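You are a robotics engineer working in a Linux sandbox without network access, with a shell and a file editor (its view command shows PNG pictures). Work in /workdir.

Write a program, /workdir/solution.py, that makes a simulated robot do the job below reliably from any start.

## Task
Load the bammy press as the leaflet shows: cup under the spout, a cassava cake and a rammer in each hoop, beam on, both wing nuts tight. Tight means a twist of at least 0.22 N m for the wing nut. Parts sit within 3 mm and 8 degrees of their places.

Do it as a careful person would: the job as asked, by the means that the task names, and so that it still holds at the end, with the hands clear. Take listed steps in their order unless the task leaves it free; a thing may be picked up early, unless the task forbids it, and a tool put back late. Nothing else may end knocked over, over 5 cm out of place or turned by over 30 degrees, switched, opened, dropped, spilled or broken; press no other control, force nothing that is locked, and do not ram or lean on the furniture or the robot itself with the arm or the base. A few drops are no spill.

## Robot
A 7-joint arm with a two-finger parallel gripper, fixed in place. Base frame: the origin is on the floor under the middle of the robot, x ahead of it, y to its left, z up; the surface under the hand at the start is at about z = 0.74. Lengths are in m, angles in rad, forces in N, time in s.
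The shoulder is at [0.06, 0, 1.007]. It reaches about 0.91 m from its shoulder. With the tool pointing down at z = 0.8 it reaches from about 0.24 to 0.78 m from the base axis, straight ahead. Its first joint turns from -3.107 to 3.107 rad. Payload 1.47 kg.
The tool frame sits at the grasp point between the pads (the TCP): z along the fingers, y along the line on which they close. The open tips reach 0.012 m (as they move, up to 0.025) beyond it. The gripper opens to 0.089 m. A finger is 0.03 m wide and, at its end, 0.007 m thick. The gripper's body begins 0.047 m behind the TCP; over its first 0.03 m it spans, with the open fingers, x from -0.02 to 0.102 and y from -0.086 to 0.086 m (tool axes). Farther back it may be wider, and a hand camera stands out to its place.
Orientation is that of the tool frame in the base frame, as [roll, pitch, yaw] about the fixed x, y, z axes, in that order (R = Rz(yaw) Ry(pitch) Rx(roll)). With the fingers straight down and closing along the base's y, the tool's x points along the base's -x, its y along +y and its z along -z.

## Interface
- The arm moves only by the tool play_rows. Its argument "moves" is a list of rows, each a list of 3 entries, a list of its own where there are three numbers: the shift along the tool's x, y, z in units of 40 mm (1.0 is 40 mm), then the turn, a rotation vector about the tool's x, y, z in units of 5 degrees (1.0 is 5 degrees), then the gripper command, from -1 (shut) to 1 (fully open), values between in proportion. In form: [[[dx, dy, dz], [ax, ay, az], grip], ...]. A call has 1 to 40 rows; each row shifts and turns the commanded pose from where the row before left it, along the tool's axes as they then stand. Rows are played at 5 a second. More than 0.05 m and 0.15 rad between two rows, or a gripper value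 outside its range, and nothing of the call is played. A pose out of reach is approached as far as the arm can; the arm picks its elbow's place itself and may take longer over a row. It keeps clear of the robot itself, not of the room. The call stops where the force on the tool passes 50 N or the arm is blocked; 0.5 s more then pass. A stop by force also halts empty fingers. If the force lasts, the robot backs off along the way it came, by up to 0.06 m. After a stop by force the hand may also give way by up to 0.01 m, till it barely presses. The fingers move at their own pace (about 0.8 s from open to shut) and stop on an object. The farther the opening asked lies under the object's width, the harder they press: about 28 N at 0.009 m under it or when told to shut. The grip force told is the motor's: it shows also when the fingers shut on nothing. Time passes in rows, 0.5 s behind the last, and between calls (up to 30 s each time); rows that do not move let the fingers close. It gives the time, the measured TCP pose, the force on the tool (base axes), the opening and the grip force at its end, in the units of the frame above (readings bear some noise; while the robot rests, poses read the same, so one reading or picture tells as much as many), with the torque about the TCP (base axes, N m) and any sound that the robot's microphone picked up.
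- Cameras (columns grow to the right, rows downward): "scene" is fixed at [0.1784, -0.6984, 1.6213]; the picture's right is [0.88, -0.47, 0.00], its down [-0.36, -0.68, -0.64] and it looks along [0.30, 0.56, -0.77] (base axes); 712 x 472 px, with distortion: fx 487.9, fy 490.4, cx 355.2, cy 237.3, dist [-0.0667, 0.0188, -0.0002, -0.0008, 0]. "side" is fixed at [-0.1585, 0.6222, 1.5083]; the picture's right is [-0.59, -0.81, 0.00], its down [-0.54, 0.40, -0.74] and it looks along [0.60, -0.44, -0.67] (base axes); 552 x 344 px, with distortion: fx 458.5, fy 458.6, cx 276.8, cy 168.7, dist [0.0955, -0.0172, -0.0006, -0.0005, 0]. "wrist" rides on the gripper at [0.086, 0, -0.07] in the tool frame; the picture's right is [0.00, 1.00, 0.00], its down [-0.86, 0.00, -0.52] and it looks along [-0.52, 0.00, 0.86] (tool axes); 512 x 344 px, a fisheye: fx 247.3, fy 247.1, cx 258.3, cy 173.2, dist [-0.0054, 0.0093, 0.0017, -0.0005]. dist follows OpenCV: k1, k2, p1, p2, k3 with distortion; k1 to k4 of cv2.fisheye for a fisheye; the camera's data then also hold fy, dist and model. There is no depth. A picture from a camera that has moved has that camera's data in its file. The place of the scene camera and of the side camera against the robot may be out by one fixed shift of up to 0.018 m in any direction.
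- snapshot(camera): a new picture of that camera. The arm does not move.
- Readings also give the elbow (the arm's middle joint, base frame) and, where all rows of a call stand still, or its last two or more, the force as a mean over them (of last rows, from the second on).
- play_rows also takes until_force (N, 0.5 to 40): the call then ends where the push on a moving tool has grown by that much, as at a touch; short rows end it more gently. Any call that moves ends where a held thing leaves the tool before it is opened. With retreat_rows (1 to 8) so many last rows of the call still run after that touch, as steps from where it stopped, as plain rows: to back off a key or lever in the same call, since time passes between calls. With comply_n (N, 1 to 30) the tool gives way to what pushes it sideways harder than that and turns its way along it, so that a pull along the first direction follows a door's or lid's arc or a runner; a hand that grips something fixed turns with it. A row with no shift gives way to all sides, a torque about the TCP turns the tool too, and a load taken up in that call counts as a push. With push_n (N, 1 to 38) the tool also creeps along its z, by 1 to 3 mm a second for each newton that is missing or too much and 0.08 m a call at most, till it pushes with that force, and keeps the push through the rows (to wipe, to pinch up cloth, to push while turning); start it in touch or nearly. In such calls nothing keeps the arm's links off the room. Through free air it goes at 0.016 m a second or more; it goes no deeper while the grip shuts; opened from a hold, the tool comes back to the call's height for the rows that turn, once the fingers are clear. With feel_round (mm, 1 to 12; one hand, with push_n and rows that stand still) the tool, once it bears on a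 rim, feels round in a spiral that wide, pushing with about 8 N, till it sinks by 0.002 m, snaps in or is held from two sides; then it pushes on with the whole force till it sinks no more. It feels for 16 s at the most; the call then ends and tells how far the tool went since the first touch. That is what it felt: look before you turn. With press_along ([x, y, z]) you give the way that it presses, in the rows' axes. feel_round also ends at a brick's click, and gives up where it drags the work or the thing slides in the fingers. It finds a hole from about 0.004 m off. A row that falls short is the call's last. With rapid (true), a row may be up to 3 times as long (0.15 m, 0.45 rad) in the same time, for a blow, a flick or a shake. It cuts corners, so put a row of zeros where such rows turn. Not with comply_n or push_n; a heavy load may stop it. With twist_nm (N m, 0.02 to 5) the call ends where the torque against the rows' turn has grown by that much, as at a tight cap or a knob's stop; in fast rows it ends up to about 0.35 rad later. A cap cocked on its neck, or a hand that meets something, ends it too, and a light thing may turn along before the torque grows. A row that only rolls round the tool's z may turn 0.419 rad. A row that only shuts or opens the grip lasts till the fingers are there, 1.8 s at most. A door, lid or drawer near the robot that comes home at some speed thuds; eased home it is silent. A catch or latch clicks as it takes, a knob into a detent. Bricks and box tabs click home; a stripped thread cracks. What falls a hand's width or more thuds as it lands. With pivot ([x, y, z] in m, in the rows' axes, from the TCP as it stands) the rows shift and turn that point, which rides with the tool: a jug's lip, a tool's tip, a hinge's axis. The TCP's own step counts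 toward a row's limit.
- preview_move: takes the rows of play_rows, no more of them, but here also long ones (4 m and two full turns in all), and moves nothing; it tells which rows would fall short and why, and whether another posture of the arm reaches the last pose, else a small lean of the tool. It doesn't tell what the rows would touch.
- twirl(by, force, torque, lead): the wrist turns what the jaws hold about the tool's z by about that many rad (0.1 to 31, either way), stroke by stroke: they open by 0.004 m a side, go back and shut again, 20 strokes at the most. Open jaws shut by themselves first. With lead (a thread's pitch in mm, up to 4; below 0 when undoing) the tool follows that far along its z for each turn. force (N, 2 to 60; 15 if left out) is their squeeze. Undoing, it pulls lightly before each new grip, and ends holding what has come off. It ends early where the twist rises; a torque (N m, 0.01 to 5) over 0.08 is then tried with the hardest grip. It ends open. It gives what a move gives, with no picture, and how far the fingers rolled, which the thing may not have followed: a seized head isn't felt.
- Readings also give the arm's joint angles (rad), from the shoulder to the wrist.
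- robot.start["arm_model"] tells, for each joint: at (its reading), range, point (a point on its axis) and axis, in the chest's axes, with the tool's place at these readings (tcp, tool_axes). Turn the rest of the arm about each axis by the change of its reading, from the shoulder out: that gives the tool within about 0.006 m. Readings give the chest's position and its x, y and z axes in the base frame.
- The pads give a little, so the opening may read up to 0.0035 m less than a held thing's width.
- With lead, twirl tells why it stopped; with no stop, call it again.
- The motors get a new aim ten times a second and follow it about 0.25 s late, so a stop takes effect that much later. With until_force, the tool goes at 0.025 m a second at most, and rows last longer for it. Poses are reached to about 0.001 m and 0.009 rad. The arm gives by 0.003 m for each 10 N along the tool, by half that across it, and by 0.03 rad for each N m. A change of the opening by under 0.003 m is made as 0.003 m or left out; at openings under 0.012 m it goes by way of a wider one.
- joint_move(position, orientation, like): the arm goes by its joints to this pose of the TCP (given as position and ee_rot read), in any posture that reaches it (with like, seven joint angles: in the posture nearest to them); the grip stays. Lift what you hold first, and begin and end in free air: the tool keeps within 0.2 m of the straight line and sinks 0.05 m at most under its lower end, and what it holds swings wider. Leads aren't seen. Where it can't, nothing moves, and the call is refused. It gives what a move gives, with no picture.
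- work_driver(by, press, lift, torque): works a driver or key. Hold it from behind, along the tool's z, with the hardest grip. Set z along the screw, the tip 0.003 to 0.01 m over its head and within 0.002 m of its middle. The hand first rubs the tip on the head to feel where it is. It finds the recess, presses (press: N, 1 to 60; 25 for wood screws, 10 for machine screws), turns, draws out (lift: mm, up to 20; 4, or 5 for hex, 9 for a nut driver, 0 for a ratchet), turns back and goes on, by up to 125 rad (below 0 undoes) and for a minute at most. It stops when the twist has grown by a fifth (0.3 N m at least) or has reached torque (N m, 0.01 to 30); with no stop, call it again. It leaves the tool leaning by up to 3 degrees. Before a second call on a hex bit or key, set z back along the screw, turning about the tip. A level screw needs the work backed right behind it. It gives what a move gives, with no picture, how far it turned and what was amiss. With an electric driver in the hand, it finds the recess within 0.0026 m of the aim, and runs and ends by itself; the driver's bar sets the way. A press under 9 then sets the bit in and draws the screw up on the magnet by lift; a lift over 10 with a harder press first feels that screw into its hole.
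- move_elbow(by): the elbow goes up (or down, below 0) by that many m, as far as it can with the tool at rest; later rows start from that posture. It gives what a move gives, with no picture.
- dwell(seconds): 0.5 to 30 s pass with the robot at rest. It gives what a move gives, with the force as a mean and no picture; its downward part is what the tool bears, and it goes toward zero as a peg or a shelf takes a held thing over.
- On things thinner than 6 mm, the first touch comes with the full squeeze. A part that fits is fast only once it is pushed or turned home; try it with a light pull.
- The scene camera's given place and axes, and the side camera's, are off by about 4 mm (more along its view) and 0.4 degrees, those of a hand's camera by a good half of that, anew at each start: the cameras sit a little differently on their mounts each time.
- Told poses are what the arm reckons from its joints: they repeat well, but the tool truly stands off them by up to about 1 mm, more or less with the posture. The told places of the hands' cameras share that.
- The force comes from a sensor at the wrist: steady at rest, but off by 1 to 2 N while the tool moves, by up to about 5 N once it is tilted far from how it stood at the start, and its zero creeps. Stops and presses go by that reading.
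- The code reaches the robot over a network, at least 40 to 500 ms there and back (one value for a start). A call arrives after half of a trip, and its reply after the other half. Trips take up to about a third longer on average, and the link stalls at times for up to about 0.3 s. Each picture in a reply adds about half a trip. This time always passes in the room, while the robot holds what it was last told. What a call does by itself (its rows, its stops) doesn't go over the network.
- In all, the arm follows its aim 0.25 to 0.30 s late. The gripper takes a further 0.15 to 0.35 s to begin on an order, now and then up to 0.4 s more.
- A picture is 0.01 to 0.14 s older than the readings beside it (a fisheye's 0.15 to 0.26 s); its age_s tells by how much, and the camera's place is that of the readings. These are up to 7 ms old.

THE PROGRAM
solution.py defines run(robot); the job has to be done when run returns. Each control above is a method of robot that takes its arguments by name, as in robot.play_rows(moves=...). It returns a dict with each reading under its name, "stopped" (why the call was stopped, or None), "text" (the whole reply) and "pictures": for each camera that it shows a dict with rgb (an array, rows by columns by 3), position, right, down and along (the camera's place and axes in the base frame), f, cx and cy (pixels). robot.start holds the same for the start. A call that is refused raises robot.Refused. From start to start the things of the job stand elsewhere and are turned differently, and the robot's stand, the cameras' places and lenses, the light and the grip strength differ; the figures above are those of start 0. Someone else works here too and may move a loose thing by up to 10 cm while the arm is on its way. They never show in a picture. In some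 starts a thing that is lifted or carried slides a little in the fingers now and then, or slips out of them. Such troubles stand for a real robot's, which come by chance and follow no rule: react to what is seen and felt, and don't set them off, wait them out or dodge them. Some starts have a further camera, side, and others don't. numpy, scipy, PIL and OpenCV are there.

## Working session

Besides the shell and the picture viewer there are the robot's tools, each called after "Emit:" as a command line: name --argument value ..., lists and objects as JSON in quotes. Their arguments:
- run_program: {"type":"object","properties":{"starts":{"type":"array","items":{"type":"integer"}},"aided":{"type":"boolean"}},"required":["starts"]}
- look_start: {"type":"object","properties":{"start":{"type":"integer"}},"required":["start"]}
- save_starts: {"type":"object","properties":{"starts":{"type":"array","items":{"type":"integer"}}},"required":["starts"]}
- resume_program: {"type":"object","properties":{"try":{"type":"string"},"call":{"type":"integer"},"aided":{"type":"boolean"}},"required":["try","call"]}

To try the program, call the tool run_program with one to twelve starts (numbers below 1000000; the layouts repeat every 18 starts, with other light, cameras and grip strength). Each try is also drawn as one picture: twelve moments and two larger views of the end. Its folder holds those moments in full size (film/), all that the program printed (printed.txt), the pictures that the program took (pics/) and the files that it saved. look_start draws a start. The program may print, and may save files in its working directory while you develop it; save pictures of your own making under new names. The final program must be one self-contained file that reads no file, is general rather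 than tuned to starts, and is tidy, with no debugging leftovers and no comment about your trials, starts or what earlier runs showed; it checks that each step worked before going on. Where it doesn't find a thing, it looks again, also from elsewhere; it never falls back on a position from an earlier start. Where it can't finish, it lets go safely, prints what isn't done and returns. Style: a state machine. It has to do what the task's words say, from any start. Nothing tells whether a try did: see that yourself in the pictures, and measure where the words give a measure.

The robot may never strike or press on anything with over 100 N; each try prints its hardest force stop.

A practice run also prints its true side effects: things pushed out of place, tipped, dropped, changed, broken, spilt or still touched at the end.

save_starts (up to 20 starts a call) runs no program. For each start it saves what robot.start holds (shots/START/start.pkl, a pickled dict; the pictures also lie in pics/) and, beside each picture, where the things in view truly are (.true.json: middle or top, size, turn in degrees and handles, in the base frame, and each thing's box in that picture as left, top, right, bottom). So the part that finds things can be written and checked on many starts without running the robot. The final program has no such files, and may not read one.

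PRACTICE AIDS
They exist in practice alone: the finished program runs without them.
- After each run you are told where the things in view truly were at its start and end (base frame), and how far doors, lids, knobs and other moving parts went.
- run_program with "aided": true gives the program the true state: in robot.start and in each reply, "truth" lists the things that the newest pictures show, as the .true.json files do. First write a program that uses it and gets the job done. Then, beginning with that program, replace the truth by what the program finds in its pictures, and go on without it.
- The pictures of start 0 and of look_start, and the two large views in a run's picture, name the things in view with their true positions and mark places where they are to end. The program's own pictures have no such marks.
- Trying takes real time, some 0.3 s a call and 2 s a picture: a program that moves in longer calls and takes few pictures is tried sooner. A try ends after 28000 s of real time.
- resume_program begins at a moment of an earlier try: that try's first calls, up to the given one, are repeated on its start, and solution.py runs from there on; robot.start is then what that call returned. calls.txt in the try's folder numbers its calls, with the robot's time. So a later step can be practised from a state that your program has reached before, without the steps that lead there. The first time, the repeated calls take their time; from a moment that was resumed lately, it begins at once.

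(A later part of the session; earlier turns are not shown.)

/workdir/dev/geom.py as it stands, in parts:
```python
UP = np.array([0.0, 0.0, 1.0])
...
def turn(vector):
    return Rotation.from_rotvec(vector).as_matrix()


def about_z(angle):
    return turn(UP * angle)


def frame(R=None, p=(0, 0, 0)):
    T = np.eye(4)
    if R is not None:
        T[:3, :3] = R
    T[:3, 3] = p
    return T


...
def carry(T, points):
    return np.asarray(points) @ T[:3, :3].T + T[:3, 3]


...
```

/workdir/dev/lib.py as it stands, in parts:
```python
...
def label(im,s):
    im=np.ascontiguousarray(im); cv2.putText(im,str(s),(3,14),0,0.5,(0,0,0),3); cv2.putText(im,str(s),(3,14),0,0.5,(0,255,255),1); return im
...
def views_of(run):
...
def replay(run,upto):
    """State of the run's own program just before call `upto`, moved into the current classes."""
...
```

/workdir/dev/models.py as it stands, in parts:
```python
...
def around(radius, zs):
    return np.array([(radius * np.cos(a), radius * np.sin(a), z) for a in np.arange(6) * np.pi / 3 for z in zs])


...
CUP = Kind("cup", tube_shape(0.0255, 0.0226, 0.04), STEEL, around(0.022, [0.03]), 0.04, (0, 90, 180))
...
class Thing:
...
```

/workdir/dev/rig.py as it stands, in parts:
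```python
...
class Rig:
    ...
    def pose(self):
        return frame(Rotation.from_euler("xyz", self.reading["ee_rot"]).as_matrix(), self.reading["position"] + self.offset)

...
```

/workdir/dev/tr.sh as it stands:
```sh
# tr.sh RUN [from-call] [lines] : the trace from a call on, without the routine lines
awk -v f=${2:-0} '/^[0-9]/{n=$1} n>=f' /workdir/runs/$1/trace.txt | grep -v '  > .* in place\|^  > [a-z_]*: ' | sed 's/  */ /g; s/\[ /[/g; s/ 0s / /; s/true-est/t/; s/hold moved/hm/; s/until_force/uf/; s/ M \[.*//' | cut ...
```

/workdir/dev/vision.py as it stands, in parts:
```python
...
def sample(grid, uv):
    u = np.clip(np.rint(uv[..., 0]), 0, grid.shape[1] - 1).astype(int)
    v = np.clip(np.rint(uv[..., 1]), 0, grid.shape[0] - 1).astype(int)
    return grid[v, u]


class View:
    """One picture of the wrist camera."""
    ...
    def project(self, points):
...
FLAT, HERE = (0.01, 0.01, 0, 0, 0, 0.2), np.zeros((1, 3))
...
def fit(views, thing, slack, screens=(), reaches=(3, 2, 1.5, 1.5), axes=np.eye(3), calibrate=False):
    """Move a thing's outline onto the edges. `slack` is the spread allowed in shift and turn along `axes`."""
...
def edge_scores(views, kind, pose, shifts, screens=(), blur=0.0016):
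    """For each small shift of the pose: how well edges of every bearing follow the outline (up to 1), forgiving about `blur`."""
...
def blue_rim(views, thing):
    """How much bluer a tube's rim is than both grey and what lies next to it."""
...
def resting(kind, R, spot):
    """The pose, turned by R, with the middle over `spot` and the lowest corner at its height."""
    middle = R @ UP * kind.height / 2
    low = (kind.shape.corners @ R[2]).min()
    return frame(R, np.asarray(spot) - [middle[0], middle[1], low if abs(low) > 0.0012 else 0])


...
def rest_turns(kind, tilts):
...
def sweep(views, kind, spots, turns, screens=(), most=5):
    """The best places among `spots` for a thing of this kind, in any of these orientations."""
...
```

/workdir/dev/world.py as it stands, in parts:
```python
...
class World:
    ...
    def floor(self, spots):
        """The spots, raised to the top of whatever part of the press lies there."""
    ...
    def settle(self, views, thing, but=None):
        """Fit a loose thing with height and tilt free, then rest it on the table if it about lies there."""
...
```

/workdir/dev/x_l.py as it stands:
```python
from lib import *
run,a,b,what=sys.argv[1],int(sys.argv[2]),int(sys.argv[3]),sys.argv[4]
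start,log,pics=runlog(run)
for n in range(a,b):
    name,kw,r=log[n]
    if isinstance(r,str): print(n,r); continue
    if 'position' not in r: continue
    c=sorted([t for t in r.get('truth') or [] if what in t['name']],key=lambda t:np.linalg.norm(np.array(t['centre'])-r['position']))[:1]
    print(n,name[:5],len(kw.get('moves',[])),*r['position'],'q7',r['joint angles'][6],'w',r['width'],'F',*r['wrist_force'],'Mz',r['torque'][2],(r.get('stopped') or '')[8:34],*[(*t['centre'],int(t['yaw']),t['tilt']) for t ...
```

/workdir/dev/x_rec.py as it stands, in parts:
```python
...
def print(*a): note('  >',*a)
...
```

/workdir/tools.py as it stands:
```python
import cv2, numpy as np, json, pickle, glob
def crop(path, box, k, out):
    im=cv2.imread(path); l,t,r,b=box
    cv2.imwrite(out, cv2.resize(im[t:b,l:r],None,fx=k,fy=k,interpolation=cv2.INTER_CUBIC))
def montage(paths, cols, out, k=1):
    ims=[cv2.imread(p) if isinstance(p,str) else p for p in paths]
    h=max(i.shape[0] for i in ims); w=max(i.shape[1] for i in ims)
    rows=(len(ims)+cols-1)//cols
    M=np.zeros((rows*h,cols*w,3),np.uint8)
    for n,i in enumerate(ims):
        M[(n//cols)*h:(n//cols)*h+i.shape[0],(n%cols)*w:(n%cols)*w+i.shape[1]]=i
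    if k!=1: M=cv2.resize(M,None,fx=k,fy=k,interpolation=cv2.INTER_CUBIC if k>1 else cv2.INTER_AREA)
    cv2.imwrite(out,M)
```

Emit:
run_program --starts '[18,19,20,22,23,24,26,28,30,31,33,34]' --aided true

```text
start 18: the program ran to its end; ended at 2226 s after 996 calls; force stops 0; side effects: none; picture: runs/028_start18/film.png
truly, at the start (base frame, m): enamel drip cup middle [0.65, -0.112, 0.76], turned -14.0 degrees; drain board middle [0.375, 0.154, 0.749], turned 83.0 degrees; press beam middle [0.342, -0.28, 0.75], turned -85.0 degrees; steel hoop middle [0.635, 0.082, 0.758], turned 93.0 degrees; cassava cake middle [0.355, 0.454, 0.75], turned 116.0 degrees; wooden rammer middle [0.314, -0.038, 0.758], turned -180.0 degrees; steel hoop middle [0.471, 0.543, 0.758], turned 100.0 degrees; cassava cake middle [0.651, 0.33, 0.75], turned 82.0 degrees; wooden rammer middle [0.648, -0.427, 0.758], turned 45.0 degrees; steel hoop middle [0.51, 0.219, 0.758], turned -159.0 degrees; cassava cake middle [0.546, 0.388, 0.754], turned 27.0 degrees; wooden rammer middle [0.552, -0.496, 0.758], turned 163.0 degrees; wing nut middle [0.438, -0.374, 0.749], turned 147.0 degrees; wing nut middle [0.569, -0.335, 0.749], turned 147.0 degrees
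truly, at the end (base frame, m): enamel drip cup middle [0.482, 0.0, 0.772], turned 31.0 degrees; drain board middle [0.531, 0.001, 0.807], turned -90.0 degrees; press beam middle [0.546, 0.0, 0.879], turned -90.0 degrees; steel hoop middle [0.546, 0.001, 0.83], turned 108.0 degrees; cassava cake middle [0.548, -0.069, 0.822], turned 48.0 degrees; wooden rammer middle [0.546, 0.001, 0.85], turned -165.0 degrees; steel hoop middle [0.546, -0.069, 0.83], turned -176.0 degrees; cassava cake middle [0.546, 0.002, 0.822], turned 57.0 degrees; wooden rammer middle [0.548, 0.071, 0.85], turned -113.0 degrees; steel hoop middle [0.547, 0.071, 0.83], turned 51.0 degrees; cassava cake middle [0.547, 0.07, 0.822], turned 14.0 degrees; wooden rammer middle [0.546, -0.069, 0.85], turned 178.0 degrees; wing nut middle [0.545, -0.125, 0.9], turned -176.0 degrees; wing nut middle [0.545, 0.125, 0.9], turned -143.0 degrees; leaflet middle [0.796, 0.038, 0.873], turned -89.0 degrees
['  > the press is loaded']

start 19: the program ran to its end; ended at 1372 s after 751 calls; force stops 0; side effects: none; picture: runs/028_start19/film.png
truly, at the start (base frame, m): enamel drip cup middle [0.572, -0.177, 0.76], turned 170.0 degrees; drain board middle [0.264, 0.21, 0.749], turned -84.0 degrees; press beam middle [0.31, -0.163, 0.75], turned -85.0 degrees; steel hoop middle [0.441, 0.314, 0.758], turned -41.0 degrees; cassava cake middle [0.483, 0.553, 0.75], turned -172.0 degrees; wooden rammer middle [0.608, -0.086, 0.758], turned -4.0 degrees; steel hoop middle [0.556, 0.363, 0.758], turned -27.0 degrees; cassava cake middle [0.246, 0.427, 0.75], turned 80.0 degrees; wooden rammer middle [0.416, -0.19, 0.758], turned 46.0 degrees; steel hoop middle [0.366, 0.203, 0.758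], turned -169.0 degrees; cassava cake middle [0.324, 0.567, 0.75], turned -68.0 degrees; wooden rammer middle [0.575, -0.288, 0.758], turned 178.0 degrees; wing nut middle [0.672, -0.284, 0.749], turned -104.0 degrees; wing nut middle [0.673, -0.375, 0.749], turned -135.0 degrees
truly, at the end (base frame, m): enamel drip cup middle [0.431, 0.05, 0.772], turned -176.0 degrees; drain board middle [0.481, 0.051, 0.807], turned -90.0 degrees; press beam middle [0.495, 0.049, 0.879], turned 90.0 degrees; steel hoop middle [0.496, 0.121, 0.83], turned -26.0 degrees; cassava cake middle [0.496, 0.121, 0.822], turned 167.0 degrees; wooden rammer middle [0.498, 0.051, 0.85], turned 16.0 degrees; steel hoop middle [0.496, -0.02, 0.83], turned 3.0 degrees; cassava cake middle [0.497, 0.051, 0.822], turned 17.0 degrees; wooden rammer middle [0.497, 0.121, 0.85], turned 106.0 degrees; steel hoop middle [0.497, 0.051, 0.83], turned 12.0 degrees; cassava cake middle [0.497, -0.019, 0.822], turned -171.0 degrees; wooden rammer middle [0.497, -0.02, 0.85], turned 179.0 degrees; wing nut middle [0.495, 0.175, 0.9], turned -142.0 degrees; wing nut middle [0.495, -0.075, 0.9], turned -174.0 degrees; leaflet middle [0.77, -0.029, 0.873], turned -92.0 degrees
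['  > the press is loaded']

start 20: the program ran to its end; ended at 1749 s after 818 calls; force stops 0; side effects: none; picture: runs/028_start20/film.png
truly, at the start (base frame, m): enamel drip cup middle [0.392, 0.206, 0.76], turned -89.0 degrees; drain board middle [0.225, 0.345, 0.749], turned -47.0 degrees; press beam middle [0.676, 0.196, 0.75], turned -131.0 degrees; steel hoop middle [0.305, 0.608, 0.758], turned -86.0 degrees; cassava cake middle [0.013, 0.558, 0.75], turned 163.0 degrees; wooden rammer middle [0.486, 0.004, 0.758], turned -58.0 degrees; steel hoop middle [0.469, 0.563, 0.758], turned -144.0 degrees; cassava cake middle [0.19, 0.501, 0.75], turned -47.0 degrees; wooden rammer middle [0.69, 0.048, 0.758], turned -131.0 degrees; steel hoop middle [0.108, 0.509, 0.758], turned 44.0 degrees; cassava cake middle [0.101, 0.775, 0.75], turned 29.0 degrees; wooden rammer middle [0.5, 0.113, 0.758], turned 148.0 degrees; wing nut middle [0.751, 0.149, 0.749], turned -60.0 degrees; wing nut middle [0.584, 0.418, 0.749], turned 107.0 degrees
truly, at the end (base frame, m): enamel drip cup middle [0.411, 0.34, 0.772], turned -74.0 degrees; drain board middle [0.447, 0.375, 0.807], turned -45.0 degrees; press beam middle [0.457, 0.384, 0.879], turned -45.0 degrees; steel hoop middle [0.408, 0.434, 0.83], turned 64.0 degrees; cassava cake middle [0.406, 0.433, 0.822], turned 167.0 degrees; wooden rammer middle [0.408, 0.433, 0.85], turned 38.0 degrees; steel hoop middle [0.458, 0.385, 0.83], turned -108.0 degrees; cassava cake middle [0.457, 0.385, 0.822], turned -81.0 degrees; wooden rammer middle [0.508, 0.335, 0.85], turned -115.0 degrees; steel hoop middle [0.507, 0.335, 0.83], turned -62.0 degrees; cassava cake middle [0.508, 0.334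, 0.822], turned -22.0 degrees; wooden rammer middle [0.458, 0.386, 0.85], turned 177.0 degrees; wing nut middle [0.544, 0.297, 0.9], turned -118.0 degrees; wing nut middle [0.368, 0.474, 0.9], turned 102.0 degrees; leaflet middle [0.657, 0.583, 0.873], turned -46.0 degrees
['  > the press is loaded']

start 22: the program ran to its end; ended at 1338 s after 660 calls; force stops 0; side effects: none; picture: runs/028_start22/film.png
truly, at the start (base frame, m): enamel drip cup middle [0.521, -0.333, 0.76], turned 115.0 degrees; drain board middle [0.269, 0.115, 0.749], turned -114.0 degrees; press beam middle [0.319, -0.247, 0.75], turned 113.0 degrees; steel hoop middle [0.264, 0.346, 0.758], turned -109.0 degrees; cassava cake middle [0.428, 0.324, 0.752], turned 148.0 degrees; wooden rammer middle [0.414, -0.515, 0.758], turned 78.0 degrees; steel hoop middle [0.592, 0.099, 0.758], turned 32.0 degrees; cassava cake middle [0.441, 0.208, 0.75], turned 171.0 degrees; wooden rammer middle [0.653, -0.408, 0.758], turned -104.0 degrees; steel hoop middle [0.528, 0.214, 0.758], turned 69.0 degrees; cassava cake middle [0.658, 0.289, 0.75], turned -139.0 degrees; wooden rammer middle [0.617, -0.282, 0.758], turned 93.0 degrees; wing nut middle [0.622, -0.132, 0.749], turned 57.0 degrees; wing nut middle [0.542, -0.441, 0.749], turned 81.0 degrees
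truly, at the end (base frame, m): enamel drip cup middle [0.431, -0.05, 0.772], turned 145.0 degrees; drain board middle [0.48, -0.05, 0.807], turned -90.0 degrees; press beam middle [0.495, -0.051, 0.879], turned 90.0 degrees; steel hoop middle [0.494, -0.119, 0.83], turned 130.0 degrees; cassava cake middle [0.493, -0.119, 0.822], turned 75.0 degrees; wooden rammer middle [0.495, -0.119, 0.85], turned 108.0 degrees; steel hoop middle [0.496, -0.05, 0.83], turned 31.0 degrees; cassava cake middle [0.495, -0.05, 0.822], turned 146.0 degrees; wooden rammer middle [0.496, 0.02, 0.85], turned 41.0 degrees; steel hoop middle [0.496, 0.02, 0.83], turned 99.0 degrees; cassava cake middle [0.495, 0.02, 0.822], turned -122.0 degrees; wooden rammer middle [0.496, -0.05, 0.85], turned 123.0 degrees; wing nut middle [0.495, 0.075, 0.9], turned -120.0 degrees; wing nut middle [0.495, -0.175, 0.9], turned -177.0 degrees; leaflet middle [0.769, -0.123, 0.873], turned -89.0 degrees
['  > the press is loaded']

start 23: the program ran to its end; ended at 1536 s after 697 calls; force stops 0; side effects: none; picture: runs/028_start23/film.png
truly, at the start (base frame, m): enamel drip cup middle [0.384, -0.035, 0.76], turned 17.0 degrees; drain board middle [0.326, 0.179, 0.749], turned -111.0 degrees; press beam middle [0.305, -0.187, 0.75], turned -95.0 degrees; steel hoop middle [0.706, 0.307, 0.758], turned 79.0 degrees; cassava cake middle [0.355, 0.427, 0.75], turned 2.0 degrees; wooden rammer middle [0.523, -0.265, 0.758], turned 57.0 degrees; steel hoop middle [0.489, 0.29, 0.758], turned -27.0 degrees; cassava cake middle [0.421, 0.515, 0.75], turned 177.0 degrees; wooden rammer middle [0.488, -0.473, 0.758], turned -82.0 degrees; steel hoop middle [0.321, 0.518,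 0.758], turned 35.0 degrees; cassava cake middle [0.622, 0.223, 0.75], turned 14.0 degrees; wooden rammer middle [0.713, -0.337, 0.758], turned 148.0 degrees; wing nut middle [0.624, 0.058, 0.749], turned 2.0 degrees; wing nut middle [0.523, -0.357, 0.749], turned -41.0 degrees; green cutting mat middle [0.51, 0.41, 0.742], turned -90.0 degrees
truly, at the end (base frame, m): enamel drip cup middle [0.482, 0.0, 0.772], turned 25.0 degrees; drain board middle [0.53, 0.0, 0.807], turned -90.0 degrees; press beam middle [0.545, 0.0, 0.879], turned 90.0 degrees; steel hoop middle [0.544, 0.07, 0.83], turned 4.0 degrees; cassava cake middle [0.544, 0.07, 0.822], turned -9.0 degrees; wooden rammer middle [0.545, 0.0, 0.85], turned 86.0 degrees; steel hoop middle [0.545, 0.001, 0.83], turned -58.0 degrees; cassava cake middle [0.544, -0.069, 0.822], turned 74.0 degrees; wooden rammer middle [0.545, -0.069, 0.85], turned -66.0 degrees; steel hoop middle [0.545, -0.069, 0.83], turned 35.0 degrees; cassava cake middle [0.545, 0.0, 0.822], turned -2.0 degrees; wooden rammer middle [0.544, 0.07, 0.85], turned -153.0 degrees; wing nut middle [0.545, 0.125, 0.9], turned -122.0 degrees; wing nut middle [0.545, -0.125, 0.9], turned -160.0 degrees
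['  > the press is loaded']

start 24: the program ran to its end; ended at 1694 s after 934 calls; force stops 0; side effects: none; picture: runs/028_start24/film.png
truly, at the start (base frame, m): enamel drip cup middle [0.619, -0.106, 0.76], turned -55.0 degrees; drain board middle [0.26, 0.008, 0.749], turned -93.0 degrees; press beam middle [0.267, -0.411, 0.75], turned 106.0 degrees; steel hoop middle [0.608, 0.164, 0.758], turned -152.0 degrees; cassava cake middle [0.29, 0.31, 0.75], turned -118.0 degrees; wooden rammer middle [0.624, -0.442, 0.758], turned -93.0 degrees; steel hoop middle [0.422, 0.079, 0.758], turned 162.0 degrees; cassava cake middle [0.712, 0.261, 0.75], turned 126.0 degrees; wooden rammer middle [0.653, -0.643, 0.758], turned -133.0 degrees; steel hoop middle [0.571, 0.07, 0.758], turned 81.0 degrees; cassava cake middle [0.436, 0.387, 0.75], turned -112.0 degrees; wooden rammer middle [0.495, -0.609, 0.758], turned -88.0 degrees; wing nut middle [0.469, -0.5, 0.749], turned -32.0 degrees; wing nut middle [0.535, -0.457, 0.749], turned -127.0 degrees
truly, at the end (base frame, m): enamel drip cup middle [0.432, -0.15, 0.772], turned -40.0 degrees; drain board middle [0.48, -0.151, 0.807], turned -90.0 degrees; press beam middle [0.495, -0.15, 0.879], turned 90.0 degrees; steel hoop middle [0.495, -0.221, 0.83], turned -40.0 degrees; cassava cake middle [0.496, -0.082, 0.822], turned 131.0 degrees; wooden rammer middle [0.495, -0.152, 0.85], turned -64.0 degrees; steel hoop middle [0.495, -0.081, 0.83], turned 74.0 degrees; cassava cake middle [0.494, -0.152, 0.822], turned 91.0 degrees; wooden rammer middle [0.495, -0.082, 0.85], turned -130.0 degrees; steel hoop middle [0.495, -0.151, 0.83], turned 48.0 degrees; cassava cake middle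 [0.495, -0.222, 0.822], turned 158.0 degrees; wooden rammer middle [0.496, -0.221, 0.85], turned -109.0 degrees; wing nut middle [0.495, -0.025, 0.9], turned -170.0 degrees; wing nut middle [0.495, -0.275, 0.9], turned -178.0 degrees
['  > the press is loaded']

start 26: the program ran to its end; ended at 946 s after 455 calls; force stops 0; side effects: bammy cup on the floor; picture: runs/028_start26/film.png
truly, at the start (base frame, m): enamel drip cup middle [0.292, 0.297, 0.76], turned 126.0 degrees; drain board middle [0.091, 0.432, 0.749], turned -42.0 degrees; press beam middle [0.535, -0.006, 0.75], turned 137.0 degrees; steel hoop middle [0.292, 0.609, 0.758], turned 17.0 degrees; cassava cake middle [0.366, 0.641, 0.75], turned 63.0 degrees; wooden rammer middle [0.832, 0.227, 0.758], turned -25.0 degrees; steel hoop middle [0.245, 0.536, 0.758], turned -170.0 degrees; cassava cake middle [-0.03, 0.645, 0.75], turned 138.0 degrees; wooden rammer middle [0.429, 0.225, 0.758], turned 164.0 degrees; steel hoop middle [0.232, 0.804, 0.758], turned -39.0 degrees; cassava cake middle [0.141, 0.816, 0.75], turned -112.0 degrees; wooden rammer middle [0.733, 0.267, 0.758], turned -43.0 degrees; wing nut middle [0.61, 0.187, 0.749], turned 24.0 degrees; wing nut middle [0.693, 0.02, 0.749], turned -13.0 degrees; green cutting mat middle [0.141, 0.651, 0.742], turned -45.0 degrees
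truly, at the end (base frame, m): enamel drip cup middle [0.134, 0.298, 0.02], turned 84.0 degrees; drain board middle [0.091, 0.432, 0.749], turned -42.0 degrees; press beam middle [0.535, -0.006, 0.75], turned 137.0 degrees; steel hoop middle [0.292, 0.609, 0.758], turned 17.0 degrees; cassava cake middle [0.366, 0.641, 0.75], turned 63.0 degrees; wooden rammer middle [0.832, 0.227, 0.758], turned -25.0 degrees; steel hoop middle [0.245, 0.536, 0.758], turned -170.0 degrees; cassava cake middle [-0.03, 0.645, 0.75], turned 138.0 degrees; wooden rammer middle [0.429, 0.225, 0.758], turned 164.0 degrees; steel hoop middle [0.232, 0.804, 0.758], turned -39.0 degrees; cassava cake middle [0.141, 0.816, 0.75], turned -112.0 degrees; wooden rammer middle [0.733, 0.267, 0.758], turned -43.0 degrees; wing nut middle [0.61, 0.187, 0.749], turned 24.0 degrees; wing nut middle [0.693, 0.02, 0.749], turned -13.0 degrees
['  > not done: cup, drain board, hoop, hoop, hoop, cake, cake, cake, rammer, rammer, rammer, beam, wing nut, wing nut']

start 28: the program ran to its end; ended at 1000 s after 454 calls; force stops 0; side effects: none; picture: runs/028_start28/film.png
truly, at the start (base frame, m): enamel drip cup middle [0.284, -0.614, 0.76], turned 172.0 degrees; drain board middle [0.357, -0.121, 0.749], turned -135.0 degrees; press beam middle [0.07, -0.579, 0.75], turned -118.0 degrees; steel hoop middle [0.64, -0.312, 0.758], turned -110.0 degrees; cassava cake middle [0.754, -0.312, 0.75], turned 46.0 degrees; wooden rammer middle [0.099, -0.383, 0.758], turned -3.0 degrees; steel hoop middle [0.516, 0.073, 0.758], turned -158.0 degrees; cassava cake middle [0.745, -0.226, 0.75], turned 57.0 degrees; wooden rammer middle [0.176, -0.275, 0.758], turned 53.0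 degrees; steel hoop middle [0.549, -0.243, 0.758], turned 98.0 degrees; cassava cake middle [0.591, 0.109, 0.75], turned 52.0 degrees; wooden rammer middle [0.016, -0.412, 0.758], turned 105.0 degrees; wing nut middle [0.28, -0.706, 0.749], turned 126.0 degrees; wing nut middle [0.242, -0.752, 0.749], turned -66.0 degrees
truly, at the end (base frame, m): enamel drip cup middle [0.357, -0.559, 0.766], turned 125.0 degrees; drain board middle [0.357, -0.121, 0.749], turned -135.0 degrees; press beam middle [0.07, -0.579, 0.75], turned -118.0 degrees; steel hoop middle [0.64, -0.312, 0.758], turned -110.0 degrees; cassava cake middle [0.754, -0.312, 0.75], turned 46.0 degrees; wooden rammer middle [0.099, -0.383, 0.758], turned -3.0 degrees; steel hoop middle [0.516, 0.073, 0.758], turned -158.0 degrees; cassava cake middle [0.745, -0.226, 0.75], turned 57.0 degrees; wooden rammer middle [0.176, -0.275, 0.758], turned 53.0 degrees; steel hoop middle [0.549, -0.243, 0.758], turned 98.0 degrees; cassava cake middle [0.591, 0.109, 0.75], turned 52.0 degrees; wooden rammer middle [0.016, -0.412, 0.758], turned 105.0 degrees; wing nut middle [0.28, -0.706, 0.749], turned 126.0 degrees; wing nut middle [0.242, -0.752, 0.749], turned -66.0 degrees; leaflet middle [0.601, -0.579, 0.873], turned -132.0 degrees
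['  > not done: cup, drain board, hoop, hoop, hoop, cake, cake, cake, rammer, rammer, rammer, beam, wing nut, wing nut']

start 30: the program ran to its end; ended at 1365 s after 770 calls; force stops 0; side effects: none; picture: runs/028_start30/film.png
truly, at the start (base frame, m): enamel drip cup middle [0.015, -0.687, 0.76], turned -25.0 degrees; drain board middle [0.418, -0.115, 0.749], turned 28.0 degrees; press beam middle [0.091, -0.444, 0.75], turned -135.0 degrees; steel hoop middle [0.568, -0.451, 0.758], turned -178.0 degrees; cassava cake middle [0.637, -0.272, 0.75], turned -64.0 degrees; wooden rammer middle [0.132, -0.51, 0.758], turned -71.0 degrees; steel hoop middle [0.424, -0.563, 0.758], turned 176.0 degrees; cassava cake middle [0.546, -0.308, 0.75], turned -122.0 degrees; wooden rammer middle [0.186, -0.43, 0.758], turned 141.0 degrees; steel hoop middle [0.611, -0.017, 0.758], turned 22.0 degrees; cassava cake middle [0.785, -0.169, 0.753], turned 101.0 degrees; wooden rammer middle [0.315, -0.692, 0.758], turned -115.0 degrees; wing nut middle [0.084, -0.639, 0.749], turned -94.0 degrees; wing nut middle [0.142, -0.735, 0.749], turned -5.0 degrees
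truly, at the end (base frame, m): enamel drip cup middle [0.34, -0.411, 0.772], turned 20.0 degrees; drain board middle [0.376, -0.446, 0.807], turned -135.0 degrees; press beam middle [0.385, -0.457, 0.879], turned 45.0 degrees; steel hoop middle [0.436, -0.406, 0.83], turned 76.0 degrees; cassava cake middle [0.437, -0.406, 0.822], turned -124.0 degrees; wooden rammer middle [0.338, -0.507, 0.85], turned -70.0 degrees; steel hoop middle [0.387, -0.457, 0.83], turned 176.0 degrees; cassava cake middle [0.389, -0.457, 0.822], turned 153.0 degrees; wooden rammer middle [0.388, -0.457, 0.85], turned 154.0 degrees; steel hoop middle [0.337, -0.507, 0.83], turned -82.0 degrees; cassava cake middle [0.339, -0.506, 0.822], turned 13.0 degrees; wooden rammer middle [0.436, -0.406, 0.85], turned -55.0 degrees; wing nut middle [0.474, -0.368, 0.9], turned 156.0 degrees; wing nut middle [0.297, -0.545, 0.9], turned 137.0 degrees; leaflet middle [0.561, -0.676, 0.873], turned -133.0 degrees
['  > the press is loaded']

start 31: the program ran to its end; ended at 880 s after 451 calls; force stops 0; side effects: none; picture: runs/028_start31/film.png
truly, at the start (base frame, m): enamel drip cup middle [0.453, 0.204, 0.76], turned -52.0 degrees; drain board middle [0.263, 0.325, 0.749], turned -39.0 degrees; press beam middle [0.47, 0.039, 0.75], turned 122.0 degrees; steel hoop middle [0.301, 0.449, 0.758], turned -28.0 degrees; cassava cake middle [0.269, 0.176, 0.75], turned 43.0 degrees; wooden rammer middle [0.695, 0.305, 0.758], turned 29.0 degrees; steel hoop middle [0.229, 0.691, 0.758], turned 42.0 degrees; cassava cake middle [0.141, 0.649, 0.75], turned -30.0 degrees; wooden rammer middle [0.735, 0.178, 0.758], turned -117.0 degrees; steel hoop middle [0.411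, 0.539, 0.758], turned 174.0 degrees; cassava cake middle [0.18, 0.54, 0.752], turned 54.0 degrees; wooden rammer middle [0.867, -0.038, 0.758], turned 169.0 degrees; wing nut middle [0.581, 0.067, 0.749], turned -42.0 degrees; wing nut middle [0.763, 0.249, 0.749], turned 131.0 degrees
truly, at the end (base frame, m): enamel drip cup middle [0.398, 0.217, 0.765], turned -126.0 degrees; drain board middle [0.263, 0.325, 0.749], turned -39.0 degrees; press beam middle [0.469, 0.039, 0.75], turned 122.0 degrees; steel hoop middle [0.301, 0.449, 0.758], turned -28.0 degrees; cassava cake middle [0.269, 0.176, 0.75], turned 43.0 degrees; wooden rammer middle [0.695, 0.305, 0.758], turned 29.0 degrees; steel hoop middle [0.229, 0.691, 0.758], turned 42.0 degrees; cassava cake middle [0.141, 0.649, 0.75], turned -30.0 degrees; wooden rammer middle [0.735, 0.178, 0.758], turned -117.0 degrees; steel hoop middle [0.411, 0.539, 0.758], turned 174.0 degrees; cassava cake middle [0.18, 0.54, 0.752], turned 54.0 degrees; wooden rammer middle [0.867, -0.038, 0.758], turned 169.0 degrees; wing nut middle [0.581, 0.067, 0.749], turned -42.0 degrees; wing nut middle [0.763, 0.249, 0.749], turned 131.0 degrees; leaflet middle [0.674, 0.554, 0.873], turned -45.0 degrees
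['  > not done: cup, drain board, hoop, hoop, hoop, cake, cake, cake, rammer, rammer, rammer, beam, wing nut, wing nut']

start 33: the program ran to its end; ended at 1626 s after 880 calls; force stops 0; side effects: none; picture: runs/028_start33/film.png
truly, at the start (base frame, m): enamel drip cup middle [0.356, -0.216, 0.76], turned -119.0 degrees; drain board middle [0.37, 0.251, 0.749], turned 90.0 degrees; press beam middle [0.42, -0.441, 0.75], turned -81.0 degrees; steel hoop middle [0.735, 0.269, 0.758], turned -88.0 degrees; cassava cake middle [0.503, 0.497, 0.753], turned 42.0 degrees; wooden rammer middle [0.437, -0.184, 0.758], turned -67.0 degrees; steel hoop middle [0.609, 0.246, 0.758], turned -13.0 degrees; cassava cake middle [0.733, 0.17, 0.75], turned -125.0 degrees; wooden rammer middle [0.657, -0.293, 0.758], turned 60.0 degrees; steel hoop middle [0.506, 0.235, 0.758], turned -55.0 degrees; cassava cake middle [0.657, 0.35, 0.75], turned 68.0 degrees; wooden rammer middle [0.417, -0.095, 0.758], turned 124.0 degrees; wing nut middle [0.655, -0.219, 0.749], turned -169.0 degrees; wing nut middle [0.602, -0.392, 0.749], turned 100.0 degrees
truly, at the end (base frame, m): enamel drip cup middle [0.531, 0.0, 0.772], turned -88.0 degrees; drain board middle [0.58, 0.0, 0.807], turned -90.0 degrees; press beam middle [0.596, 0.001, 0.879], turned -90.0 degrees; steel hoop middle [0.595, -0.07, 0.83], turned -42.0 degrees; cassava cake middle [0.595, -0.069, 0.822], turned -56.0 degrees; wooden rammer middle [0.597, 0.071, 0.85], turned -6.0 degrees; steel hoop middle [0.596, 0.001, 0.83], turned -55.0 degrees; cassava cake middle [0.596, 0.001, 0.822], turned 167.0 degrees; wooden rammer middle [0.595, -0.069, 0.85], turned 68.0 degrees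; steel hoop middle [0.596, 0.071, 0.83], turned -10.0 degrees; cassava cake middle [0.596, 0.071, 0.822], turned 63.0 degrees; wooden rammer middle [0.596, 0.001, 0.85], turned 144.0 degrees; wing nut middle [0.595, 0.125, 0.9], turned -120.0 degrees; wing nut middle [0.595, -0.125, 0.9], turned -162.0 degrees; leaflet middle [0.88, 0.02, 0.873], turned -89.0 degrees
['  > the press is loaded']

start 34: the program ran to its end; ended at 1451 s after 622 calls; force stops 0; side effects: none; picture: runs/028_start34/film.png
truly, at the start (base frame, m): enamel drip cup middle [0.627, -0.33, 0.76], turned -124.0 degrees; drain board middle [0.348, 0.021, 0.749], turned -76.0 degrees; press beam middle [0.321, -0.359, 0.75], turned 89.0 degrees; steel hoop middle [0.606, 0.418, 0.758], turned -42.0 degrees; cassava cake middle [0.521, 0.212, 0.75], turned 30.0 degrees; wooden rammer middle [0.639, -0.122, 0.758], turned 78.0 degrees; steel hoop middle [0.641, 0.08, 0.758], turned 91.0 degrees; cassava cake middle [0.52, 0.14, 0.75], turned -169.0 degrees; wooden rammer middle [0.637, -0.452, 0.758], turned 151.0 degrees; steel hoop middle [0.738, 0.263, 0.758], turned 4.0 degrees; cassava cake middle [0.304, 0.393, 0.75], turned 128.0 degrees; wooden rammer middle [0.459, -0.354, 0.758], turned 156.0 degrees; wing nut middle [0.557, -0.454, 0.749], turned -71.0 degrees; wing nut middle [0.406, -0.188, 0.749], turned -166.0 degrees
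truly, at the end (base frame, m): enamel drip cup middle [0.685, 0.178, 0.766], turned 60.0 degrees; drain board middle [0.348, 0.021, 0.749], turned -76.0 degrees; press beam middle [0.321, -0.359, 0.75], turned 89.0 degrees; steel hoop middle [0.606, 0.418, 0.758], turned -42.0 degrees; cassava cake middle [0.521, 0.212, 0.75], turned 30.0 degrees; wooden rammer middle [0.639, -0.122, 0.758], turned 78.0 degrees; steel hoop middle [0.641, 0.08, 0.758], turned 91.0 degrees; cassava cake middle [0.52, 0.14, 0.75], turned -169.0 degrees; wooden rammer middle [0.637, -0.452, 0.758], turned 151.0 degrees; steel hoop middle [0.738, 0.263, 0.758], turned 4.0 degrees; cassava cake middle [0.304, 0.393, 0.75], turned 128.0 degrees; wooden rammer middle [0.459, -0.354, 0.758], turned 156.0 degrees; wing nut middle [0.54, -0.467, 0.748], turned -90.0 degrees; wing nut middle [0.406, -0.188, 0.749], turned -166.0 degrees
['  > not done: cup, drain board, hoop, hoop, hoop, cake, cake, cake, rammer, rammer, rammer, beam, wing nut, wing nut']
```

```bash
cd /workdir/dev; cat > drops.sh <<'E'
# drops.sh RUN... : each test drop and what followed until the next verified part
for r in "$@"; do echo "== $r"; awk '/DROP/{if(on)print s; on=1; s=$0" :"; next} on&&/^[0-9]/{a=$3; sub(/->.*/,"",a); t=""; if(a~/search|locate/&&match($0,/tilt [0-9]+ sc [0-9.]+/)){split(substr($0,RSTART,RLENGTH),z," "); t=z[2]}; if($4=="!!")t="!"; if(a!="recover"&&a!="approach"&&n++<22)s=s" "substr(a,1,3) t; if($3=="verify->CHOOSE"){print s; on=0;n=0}} END{if(on)print s}' /workdir/runs/$r/trace.txt | sed 's/  */ /g; s/\.[0-9]*//g; s/ DROP //'; done
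E
sh drops.sh $(cd ../runs; ls -d 028_*)
```

```text
== 028_start18
drain board at [-155 -184 62] : bri! sea0 loc0 tak ins eas ver
hoop at [-455 0 58] : bri! sea0 loc0 tak ins ver
cake at [ 24 9 155] : bri! sea90 loc90 mak dra loc90 sea90 loc89 mak dra loc89 sea90 loc89 mak dra loc89 sea90 loc90 mak dra loc90 sea90
rammer at [ -0 63 157] : bri! sea112 loc113 mak dra loc113 mak dra loc113 sea113 loc113 mak dra loc113 sea108 loc113 mak dra loc113 sea112 loc113 tak
wing nut at [377 -96 69] : set! sea90 loc90 tak set loc0 tak ins sta tig ver
== 028_start19
drain board at [-161 -218 62] : bri! sea0 loc0 tak ins eas ver
cake at [-408 -61 60] : bri! sea0 loc0 tak ins lev ver
rammer at [ 81 80 127] : bri! sea0 loc0 tak ins ver
beam at [ 197 -167 60] : bri! sea0 loc0 tak ins eas ver
== 028_start20
hoop at [-27 53 127] : bri! sea0 loc0 tak ins ver
rammer at [ 182 -108 61] : bri! sea0 loc0 tak ins ver
wing nut at [61 98 93 ] : set! sea0 loc0 tak ins sta tig ver
== 028_start22
rammer at [175 159 139] : bri! sea0 loc0 tak ins ver
== 028_start23
== 028_start24
hoop at [-79 87 115] : bri! sea0 loc0 tak ins ver
rammer at [-54 10 171] : bri! sea0 sur tak loc0 tak set loc0 tak ins set loc0 tak ins ver
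rammer at [-69 139 100] : set! sea0 loc0 tak ins ver
== 028_start26
cup at [ -51 -175 60] : bri! sea26 sur tak cho sur tak cho sur tak cho sur tak cho sur tak cho sur tak cho sur tak
== 028_start28
cup at [223 87 96] : bri! sea0 sur tak cho sur tak cho sur tak cho sur tak cho sur tak cho sur tak cho sur tak
== 028_start30
drain board at [-268 -231 59] : bri! sea0 loc0 tak ins eas ver
beam at [ 151 -161 157] : bri! sea0 loc0 tak ins eas ver
== 028_start31
cup at [ 25 -126 69] : bri! sea0 sur tak cho sur tak cho sur tak cho sur tak cho sur tak cho sur tak cho sur tak
== 028_start33
hoop at [-73 17 199] : bri! sea0 loc0 tak ins ver sea2 loc5 tak ins set loc0 tak ins ver
beam at [272 -53 166] : bri! sea3 loc3 tak! sea3 loc3 tak ins eas ver
wing nut at [323 -91 68] : set! sea0 loc0 tak ins sta tig ver
== 028_start34
cup at [223 73 149] : bri! sea180 loc180 tak set loc90 sea90 sur tak cho sur tak loc180 sea180 sur tak loc180 sea180 sur tak cho sur
```

```bash
cd /workdir/dev; sh tr.sh 028_start31 55 7; sh tr.sh 028_start28 55 6 | tail -3; sh tr.sh 028_start34 60 14; cat > x_t.py <<'E'
from lib import *
ims=[]
for s,idx in ((31,(22,23,24)),(28,(22,23,24)),(34,(27,28,29))):
    get,pics,w,log=views_of(f'028_start{s}')
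    for i in idx:
        t=[x for x in pics[i]['truth'] if 'cup' in x['name']]
        im=pics[i]['pic']['rgb'][:,:,::-1]
        if t:
            u,v=get(i).project(np.array(t[0]['centre'])).astype(int); im=cv2.getRectSubPix(np.ascontiguousarray(im),(110,110),(float(u),float(v))); 
        ims.append(label(cv2.resize(im,(275,275),interpolation=cv2.INTER_CUBIC),'%d p%d %s'%(s,i,t[0]['tilt'] if t else '')))
montage(ims,5,'/workdir/v/a.png')
E
python3 x_t.py
```

```text
56 p18 take_stock->CHOOSE 51s oard:0.55 beam:0.85 cake:0.82 cake:0.79 cake:0.73 mmer:0.61 mmer:0.54 mmer:0.54 nut:0.46/90 nut:0.44/90 cup:0.57 hoop:0.
56 p19 locate->APPROACH 1s cup [451.8 204.7 759.5] tilt 0 sc 0.80 | t [0.3 0.2 -0. ] tilt 0
59 p20 approach->TAKE 3s cup [451.5 204.4 759.5] tilt 0 sc 0.64 | t [0.6 0.5 -0. ] tilt 0 style (0, 0) cost 0.1 direct True
 p21 hm [0.1 0. 0.1] mm [0. -0. 0.] deg e0.58 0 sc 0.48 | t [0. 0.7 -0.1] tilt 0
62 p21 take->BRING w 0.0508 f 28.0
 DROP cup at [25. -126.6 69.9]
69 p21 bring !! test drop
 p21 hm [0.1 0. 0. ] mm [0. -0. 0.] deg e0.50 0 sc 0.42 | t [-1.6 -0.9 -0.1] tilt 0
64 p21 take->BRING w 0.0508 f 21.9
 DROP cup at [223.1 87.9 96.8]
62 p21 take->BRING w 0.0508 f 27.2
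 ! {'heard': 'thud'}
69 p21 bring !! stopped in row 6: the held thing left the tool; the commanded pose is now the measured one
70 p21 recover->SEARCH 
73 p24 search->LOCATE 16s cup [621.4 -336.9 758. ] tilt 0 sc 0.69 | t [-1.5 1.1 1.6] tilt 0
85 p25 locate->APPROACH cup [621.1 -336.9 758. ] tilt 0 sc 0.90 | t [-1.3 1.1 1.6] tilt 0
89 p26 approach->TAKE 2s cup [621. -336.9 758. ] tilt 0 sc 0.64 | t [-1.2 1.1 1.6] tilt 0 style (0, 0) cost 0.0 direct True
 p27 hm [-0.2 -0. -0. ] mm [0. 0. 0.] deg e0.58 0 sc 0.58 | t [-0.2 1.3 1.4] tilt 0
92 p27 take->BRING w 0.0508 f 27.8
 DROP cup at [223.7 73.5 149.8]
 ! {'heard': 'thud'}
99 p27 bring !! test drop
101 p27 recover->SEARCH 
104 p30 search->LOCATE 14s cup [561.6 -420.6 758. ] tilt 180 sc 0.52 | t [-0.8 0.8 1.6] tilt 180
```

View /workdir/v/a.png

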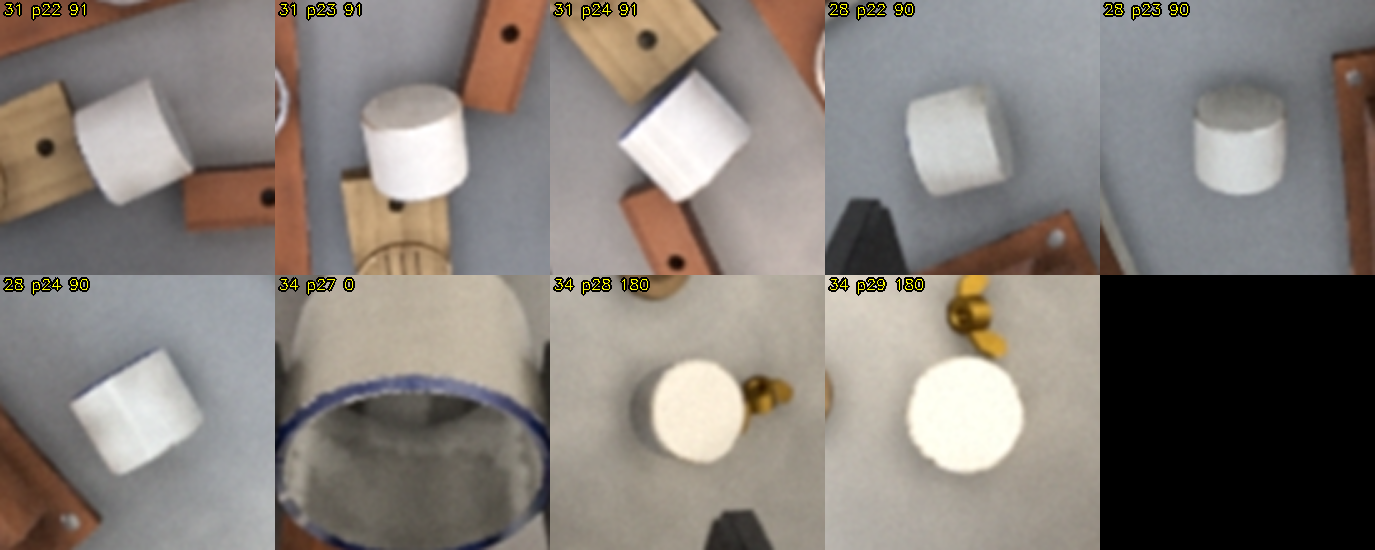

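```bash
cd /workdir/dev; cat > x_t.py <<'E'
from lib import *
for s,n,idx in ((31,71,(22,23,24)),(28,73,(22,23,24))):
    job,log,pics=replay(f'028_start{s}',n); w=job.world
    V=[View(pics[i]['pic'],pics[i]['width'],job.rig.camera) for i in idx]
    c=np.array([x for x in pics[idx[0]]['truth'] if 'cup' in x['name']][0]['centre']); print(c,[x for x in pics[idx[0]]['truth'] if 'cup' in x['name']][0])
    spots=w.floor(w.map.spots(c,0.03))
    for r in sweep(V,CUP,spots,rest_turns(CUP,[90]),[w.press,w.leaflet],3):
        f=w.settle(V,r); print(r.middle,round(r.score,2),'->',f.middle,f.pose[:3,2],round(f.edges,2),round(f.score,2),round(blue_rim(V,f),3))
E
python3 x_t.py
```

```text
[0.398 0.217 0.765] {'name': 'enamel drip cup', 'centre': [0.398, 0.217, 0.765], 'size': [0.051, 0.051, 0.04], 'yaw': -126.0, 'tilt': 91, 'foot_top_z': [0.739, 0.791]}
[0.396 0.216 0.765] 0.65 -> [0.3965 0.2177 0.765 ] [-0.8117  0.584   0.    ] 0.78 0.23 -0.033
[0.416 0.24  0.765] 0.15 -> [0.4182 0.2422 0.7629] [-0.7159  0.6977 -0.0264] 0.13 0.04 -0.014
[0.384 0.204 0.765] 0.14 -> [0.3943 0.2146 0.765 ] [-0.8188  0.574   0.    ] 0.47 0.14 -0.019
[ 0.357 -0.559  0.766] {'name': 'enamel drip cup', 'centre': [0.357, -0.559, 0.766], 'size': [0.051, 0.051, 0.04], 'yaw': 125.0, 'tilt': 90, 'foot_top_z': [0.73, 0.801]}
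[ 0.356  -0.556   0.7648] 0.55 -> [ 0.3572 -0.5585  0.7648] [0.8195 0.5731 0.    ] 0.68 0.2 -0.014
[ 0.344  -0.54    0.7648] 0.17 -> [ 0.3436 -0.5392  0.765 ] [0.8034 0.5951 0.0213] 0.18 0.05 -0.002
[ 0.36   -0.572   0.7648] 0.16 -> [ 0.3548 -0.5643  0.7648] [ 0.5553 -0.8316  0.    ] 0.3 0.09 -0.0
```

```bash
cd /workdir/dev; sh tr.sh 028_start34 104 9; python3 x_l.py 028_start34 120 136 cup | cut -c1-150
```

```text
104 p30 search->LOCATE 14s cup [561.6 -420.6 758. ] tilt 180 sc 0.52 | t [-0.8 0.8 1.6] tilt 180
116 p31 locate->APPROACH cup [561.4 -421.4 758. ] tilt 180 sc 0.59 | t [-0.5 1.6 1.6] tilt 180
119 p32 approach->TAKE 2s cup [560.9 -421.9 756.8] tilt 179 sc 0.46 | t [-0.1 2.1 2.8] tilt 180 style (-28, 1) cost 2.7 direct False
122 p32 take->SET_ASIDE w 0.0504 f 27.4
127 p32 set_aside->LOCATE 2s 
131 p33 locate->SEARCH 1s cup [685.1 175.4 763.5] tilt 90 sc 0.00 | t [-0.3 3.8 2.1] tilt 90
136 p36 search->SURVEY 15s cup [685.1 175.4 763.5] tilt 90 sc 0.00 | t [-0.2 3.7 2.2] tilt 90
148 p47 survey->TAKE_STOCK 
181 p47 take_stock->CHOOSE 142s oard:0.37 beam:0.89 cake:0.81 cake:0.81 cake:0.80 mmer:0.75 mmer:0.58 mmer:0.57 nut:0.44/90 nut:0.38/124 hoop:0.65 hoo
120 dwell 0 0.5631 -0.4171 0.8222 q7 -1.562 w 0.0888 F 0.9 -1.2 0.2 Mz -0.06  (0.561, -0.421, 0.76, 105, 180)
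122 play_ 1 0.5631 -0.4171 0.8221 q7 -1.562 w 0.0648 F 0.9 -1.2 0.3 Mz -0.06  (0.561, -0.421, 0.76, 105, 180)
123 play_ 1 0.5627 -0.4175 0.821 q7 -1.532 w 0.0648 F 0.8 -1.2 0.0 Mz -0.07  (0.561, -0.421, 0.76, 105, 180)
124 play_ 12 0.5628 -0.4176 0.7762 q7 -1.487 w 0.0648 F 1.0 -1.2 0.3 Mz -0.07  (0.561, -0.421, 0.76, 105, 180)
125 play_ 1 0.563 -0.4175 0.7763 q7 -1.487 w 0.0504 F 1.0 -1.3 0.2 Mz -0.07  (0.562, -0.422, 0.76, 105, 180)
126 play_ 4 0.5626 -0.4176 0.8212 q7 -1.531 w 0.0504 F 0.9 -1.4 -0.6 Mz -0.07  (0.562, -0.422, 0.805, 105, 180)
127 play_ 39 0.6689 0.183 0.7959 q7 2.304 w 0.0504 F -0.7 -2.5 -0.8 Mz 0.32  (0.683, 0.175, 0.791, 56, 93)
128 play_ 13 0.669 0.1836 0.7718 q7 2.356 w 0.0504 F -0.6 -2.6 -0.8 Mz 0.33  (0.683, 0.176, 0.767, 56, 93)
129 play_ 1 0.669 0.1835 0.7717 q7 2.358 w 0.0664 F -0.5 -2.5 -0.3 Mz 0.31  (0.687, 0.182, 0.765, 60, 90)
130 play_ 4 0.6688 0.1836 0.8164 q7 2.251 w 0.0664 F -0.5 -2.6 -0.4 Mz 0.32  (0.685, 0.178, 0.766, 60, 90)
131 play_ 20 0.66 0.1481 0.8602 q7 -1.063 w 0.0664 F -1.2 0.1 0.1 Mz -0.06  (0.685, 0.178, 0.766, 60, 90)
132 joint 0 0.6594 0.1478 0.8601 q7 -1.248 w 0.0664 F -1.2 0.1 0.0 Mz -0.07  (0.685, 0.178, 0.766, 60, 90)
133 play_ 1 0.6593 0.1477 0.8599 q7 -1.246 w 0.0884 F -1.2 0.0 0.0 Mz -0.06  (0.685, 0.178, 0.766, 60, 90)
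134 dwell 0 0.6593 0.1478 0.86 q7 -1.246 w 0.0884 F -1.3 0.1 0.0 Mz -0.07  (0.685, 0.178, 0.766, 60, 90)
```

```bash
cd /workdir/dev; cat > x_t.py <<'E'
from lib import *
def blue(views,pose):
    out=[]
    ring=np.vstack([carry(pose@frame(about_z(a)),around(0.025,[0.0395])) for a in np.arange(4)*0.26])
    for v in views:
        out+=list(v.camera.grey[1]-sample(v.colours,v.project(ring))[:,1])
    return np.percentile(out,[70,85,95]).round(3)
for s,idx in ((31,(22,23,24)),(28,(22,23,24)),(34,(33,34,35,36))):
    get,pics,w,log=views_of(f'028_start{s}')
    x=[x for x in pics[idx[-1]]['truth'] if 'cup' in x['name']][0]
    R=about_z(np.radians(x['yaw']))@turn([np.pi/2,0,0]); V=[get(i) for i in idx]
    t=fit(V,Thing(CUP,resting(CUP,R,[*x['centre'][:2],w.table])),FLAT,(),(6,4,3,2,1.5)); back=t.pose@frame(turn([np.pi,0,0]),UP*0.04)
    for v in V: print(s,round(t.edges,2),blue([v],t.pose),blue([v],back),edge_scores([v],CUP,t.pose,HERE,(),0).round(2),edge_scores([v],CUP,back,HERE,(),0).round(2))
E
python3 x_t.py
```

```text
31 0.78 [-0.037 -0.034 -0.027] [-0.034 -0.033 -0.03 ] [0.75] [0.75]
31 0.78 [-0.033 -0.031 -0.03 ] [-0.052 -0.047 -0.041] [0.67] [0.62]
31 0.78 [0.055 0.062 0.08 ] [-0.04  -0.037 -0.032] [0.86] [0.83]
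28 0.68 [-0.013 -0.008 -0.002] [-0.003  0.002  0.006] [0.55] [0.51]
28 0.68 [-0.013 -0.011 -0.004] [-0.011 -0.005  0.002] [0.53] [0.49]
28 0.68 [0.013 0.024 0.03 ] [-0.025 -0.02  -0.019] [0.89] [0.87]
34 0.76 [-0.002  0.007  0.033] [-0.015 -0.011 -0.003] [0.89] [0.89]
34 0.76 [-0.014  0.002  0.017] [-0.019 -0.015 -0.008] [0.84] [0.85]
34 0.76 [0.037 0.047 0.094] [-0.023 -0.017 -0.016] [0.53] [0.57]
34 0.76 [-0.013 -0.009 -0.005] [-0.013 -0.004 -0.003] [0.6] [0.59]
```

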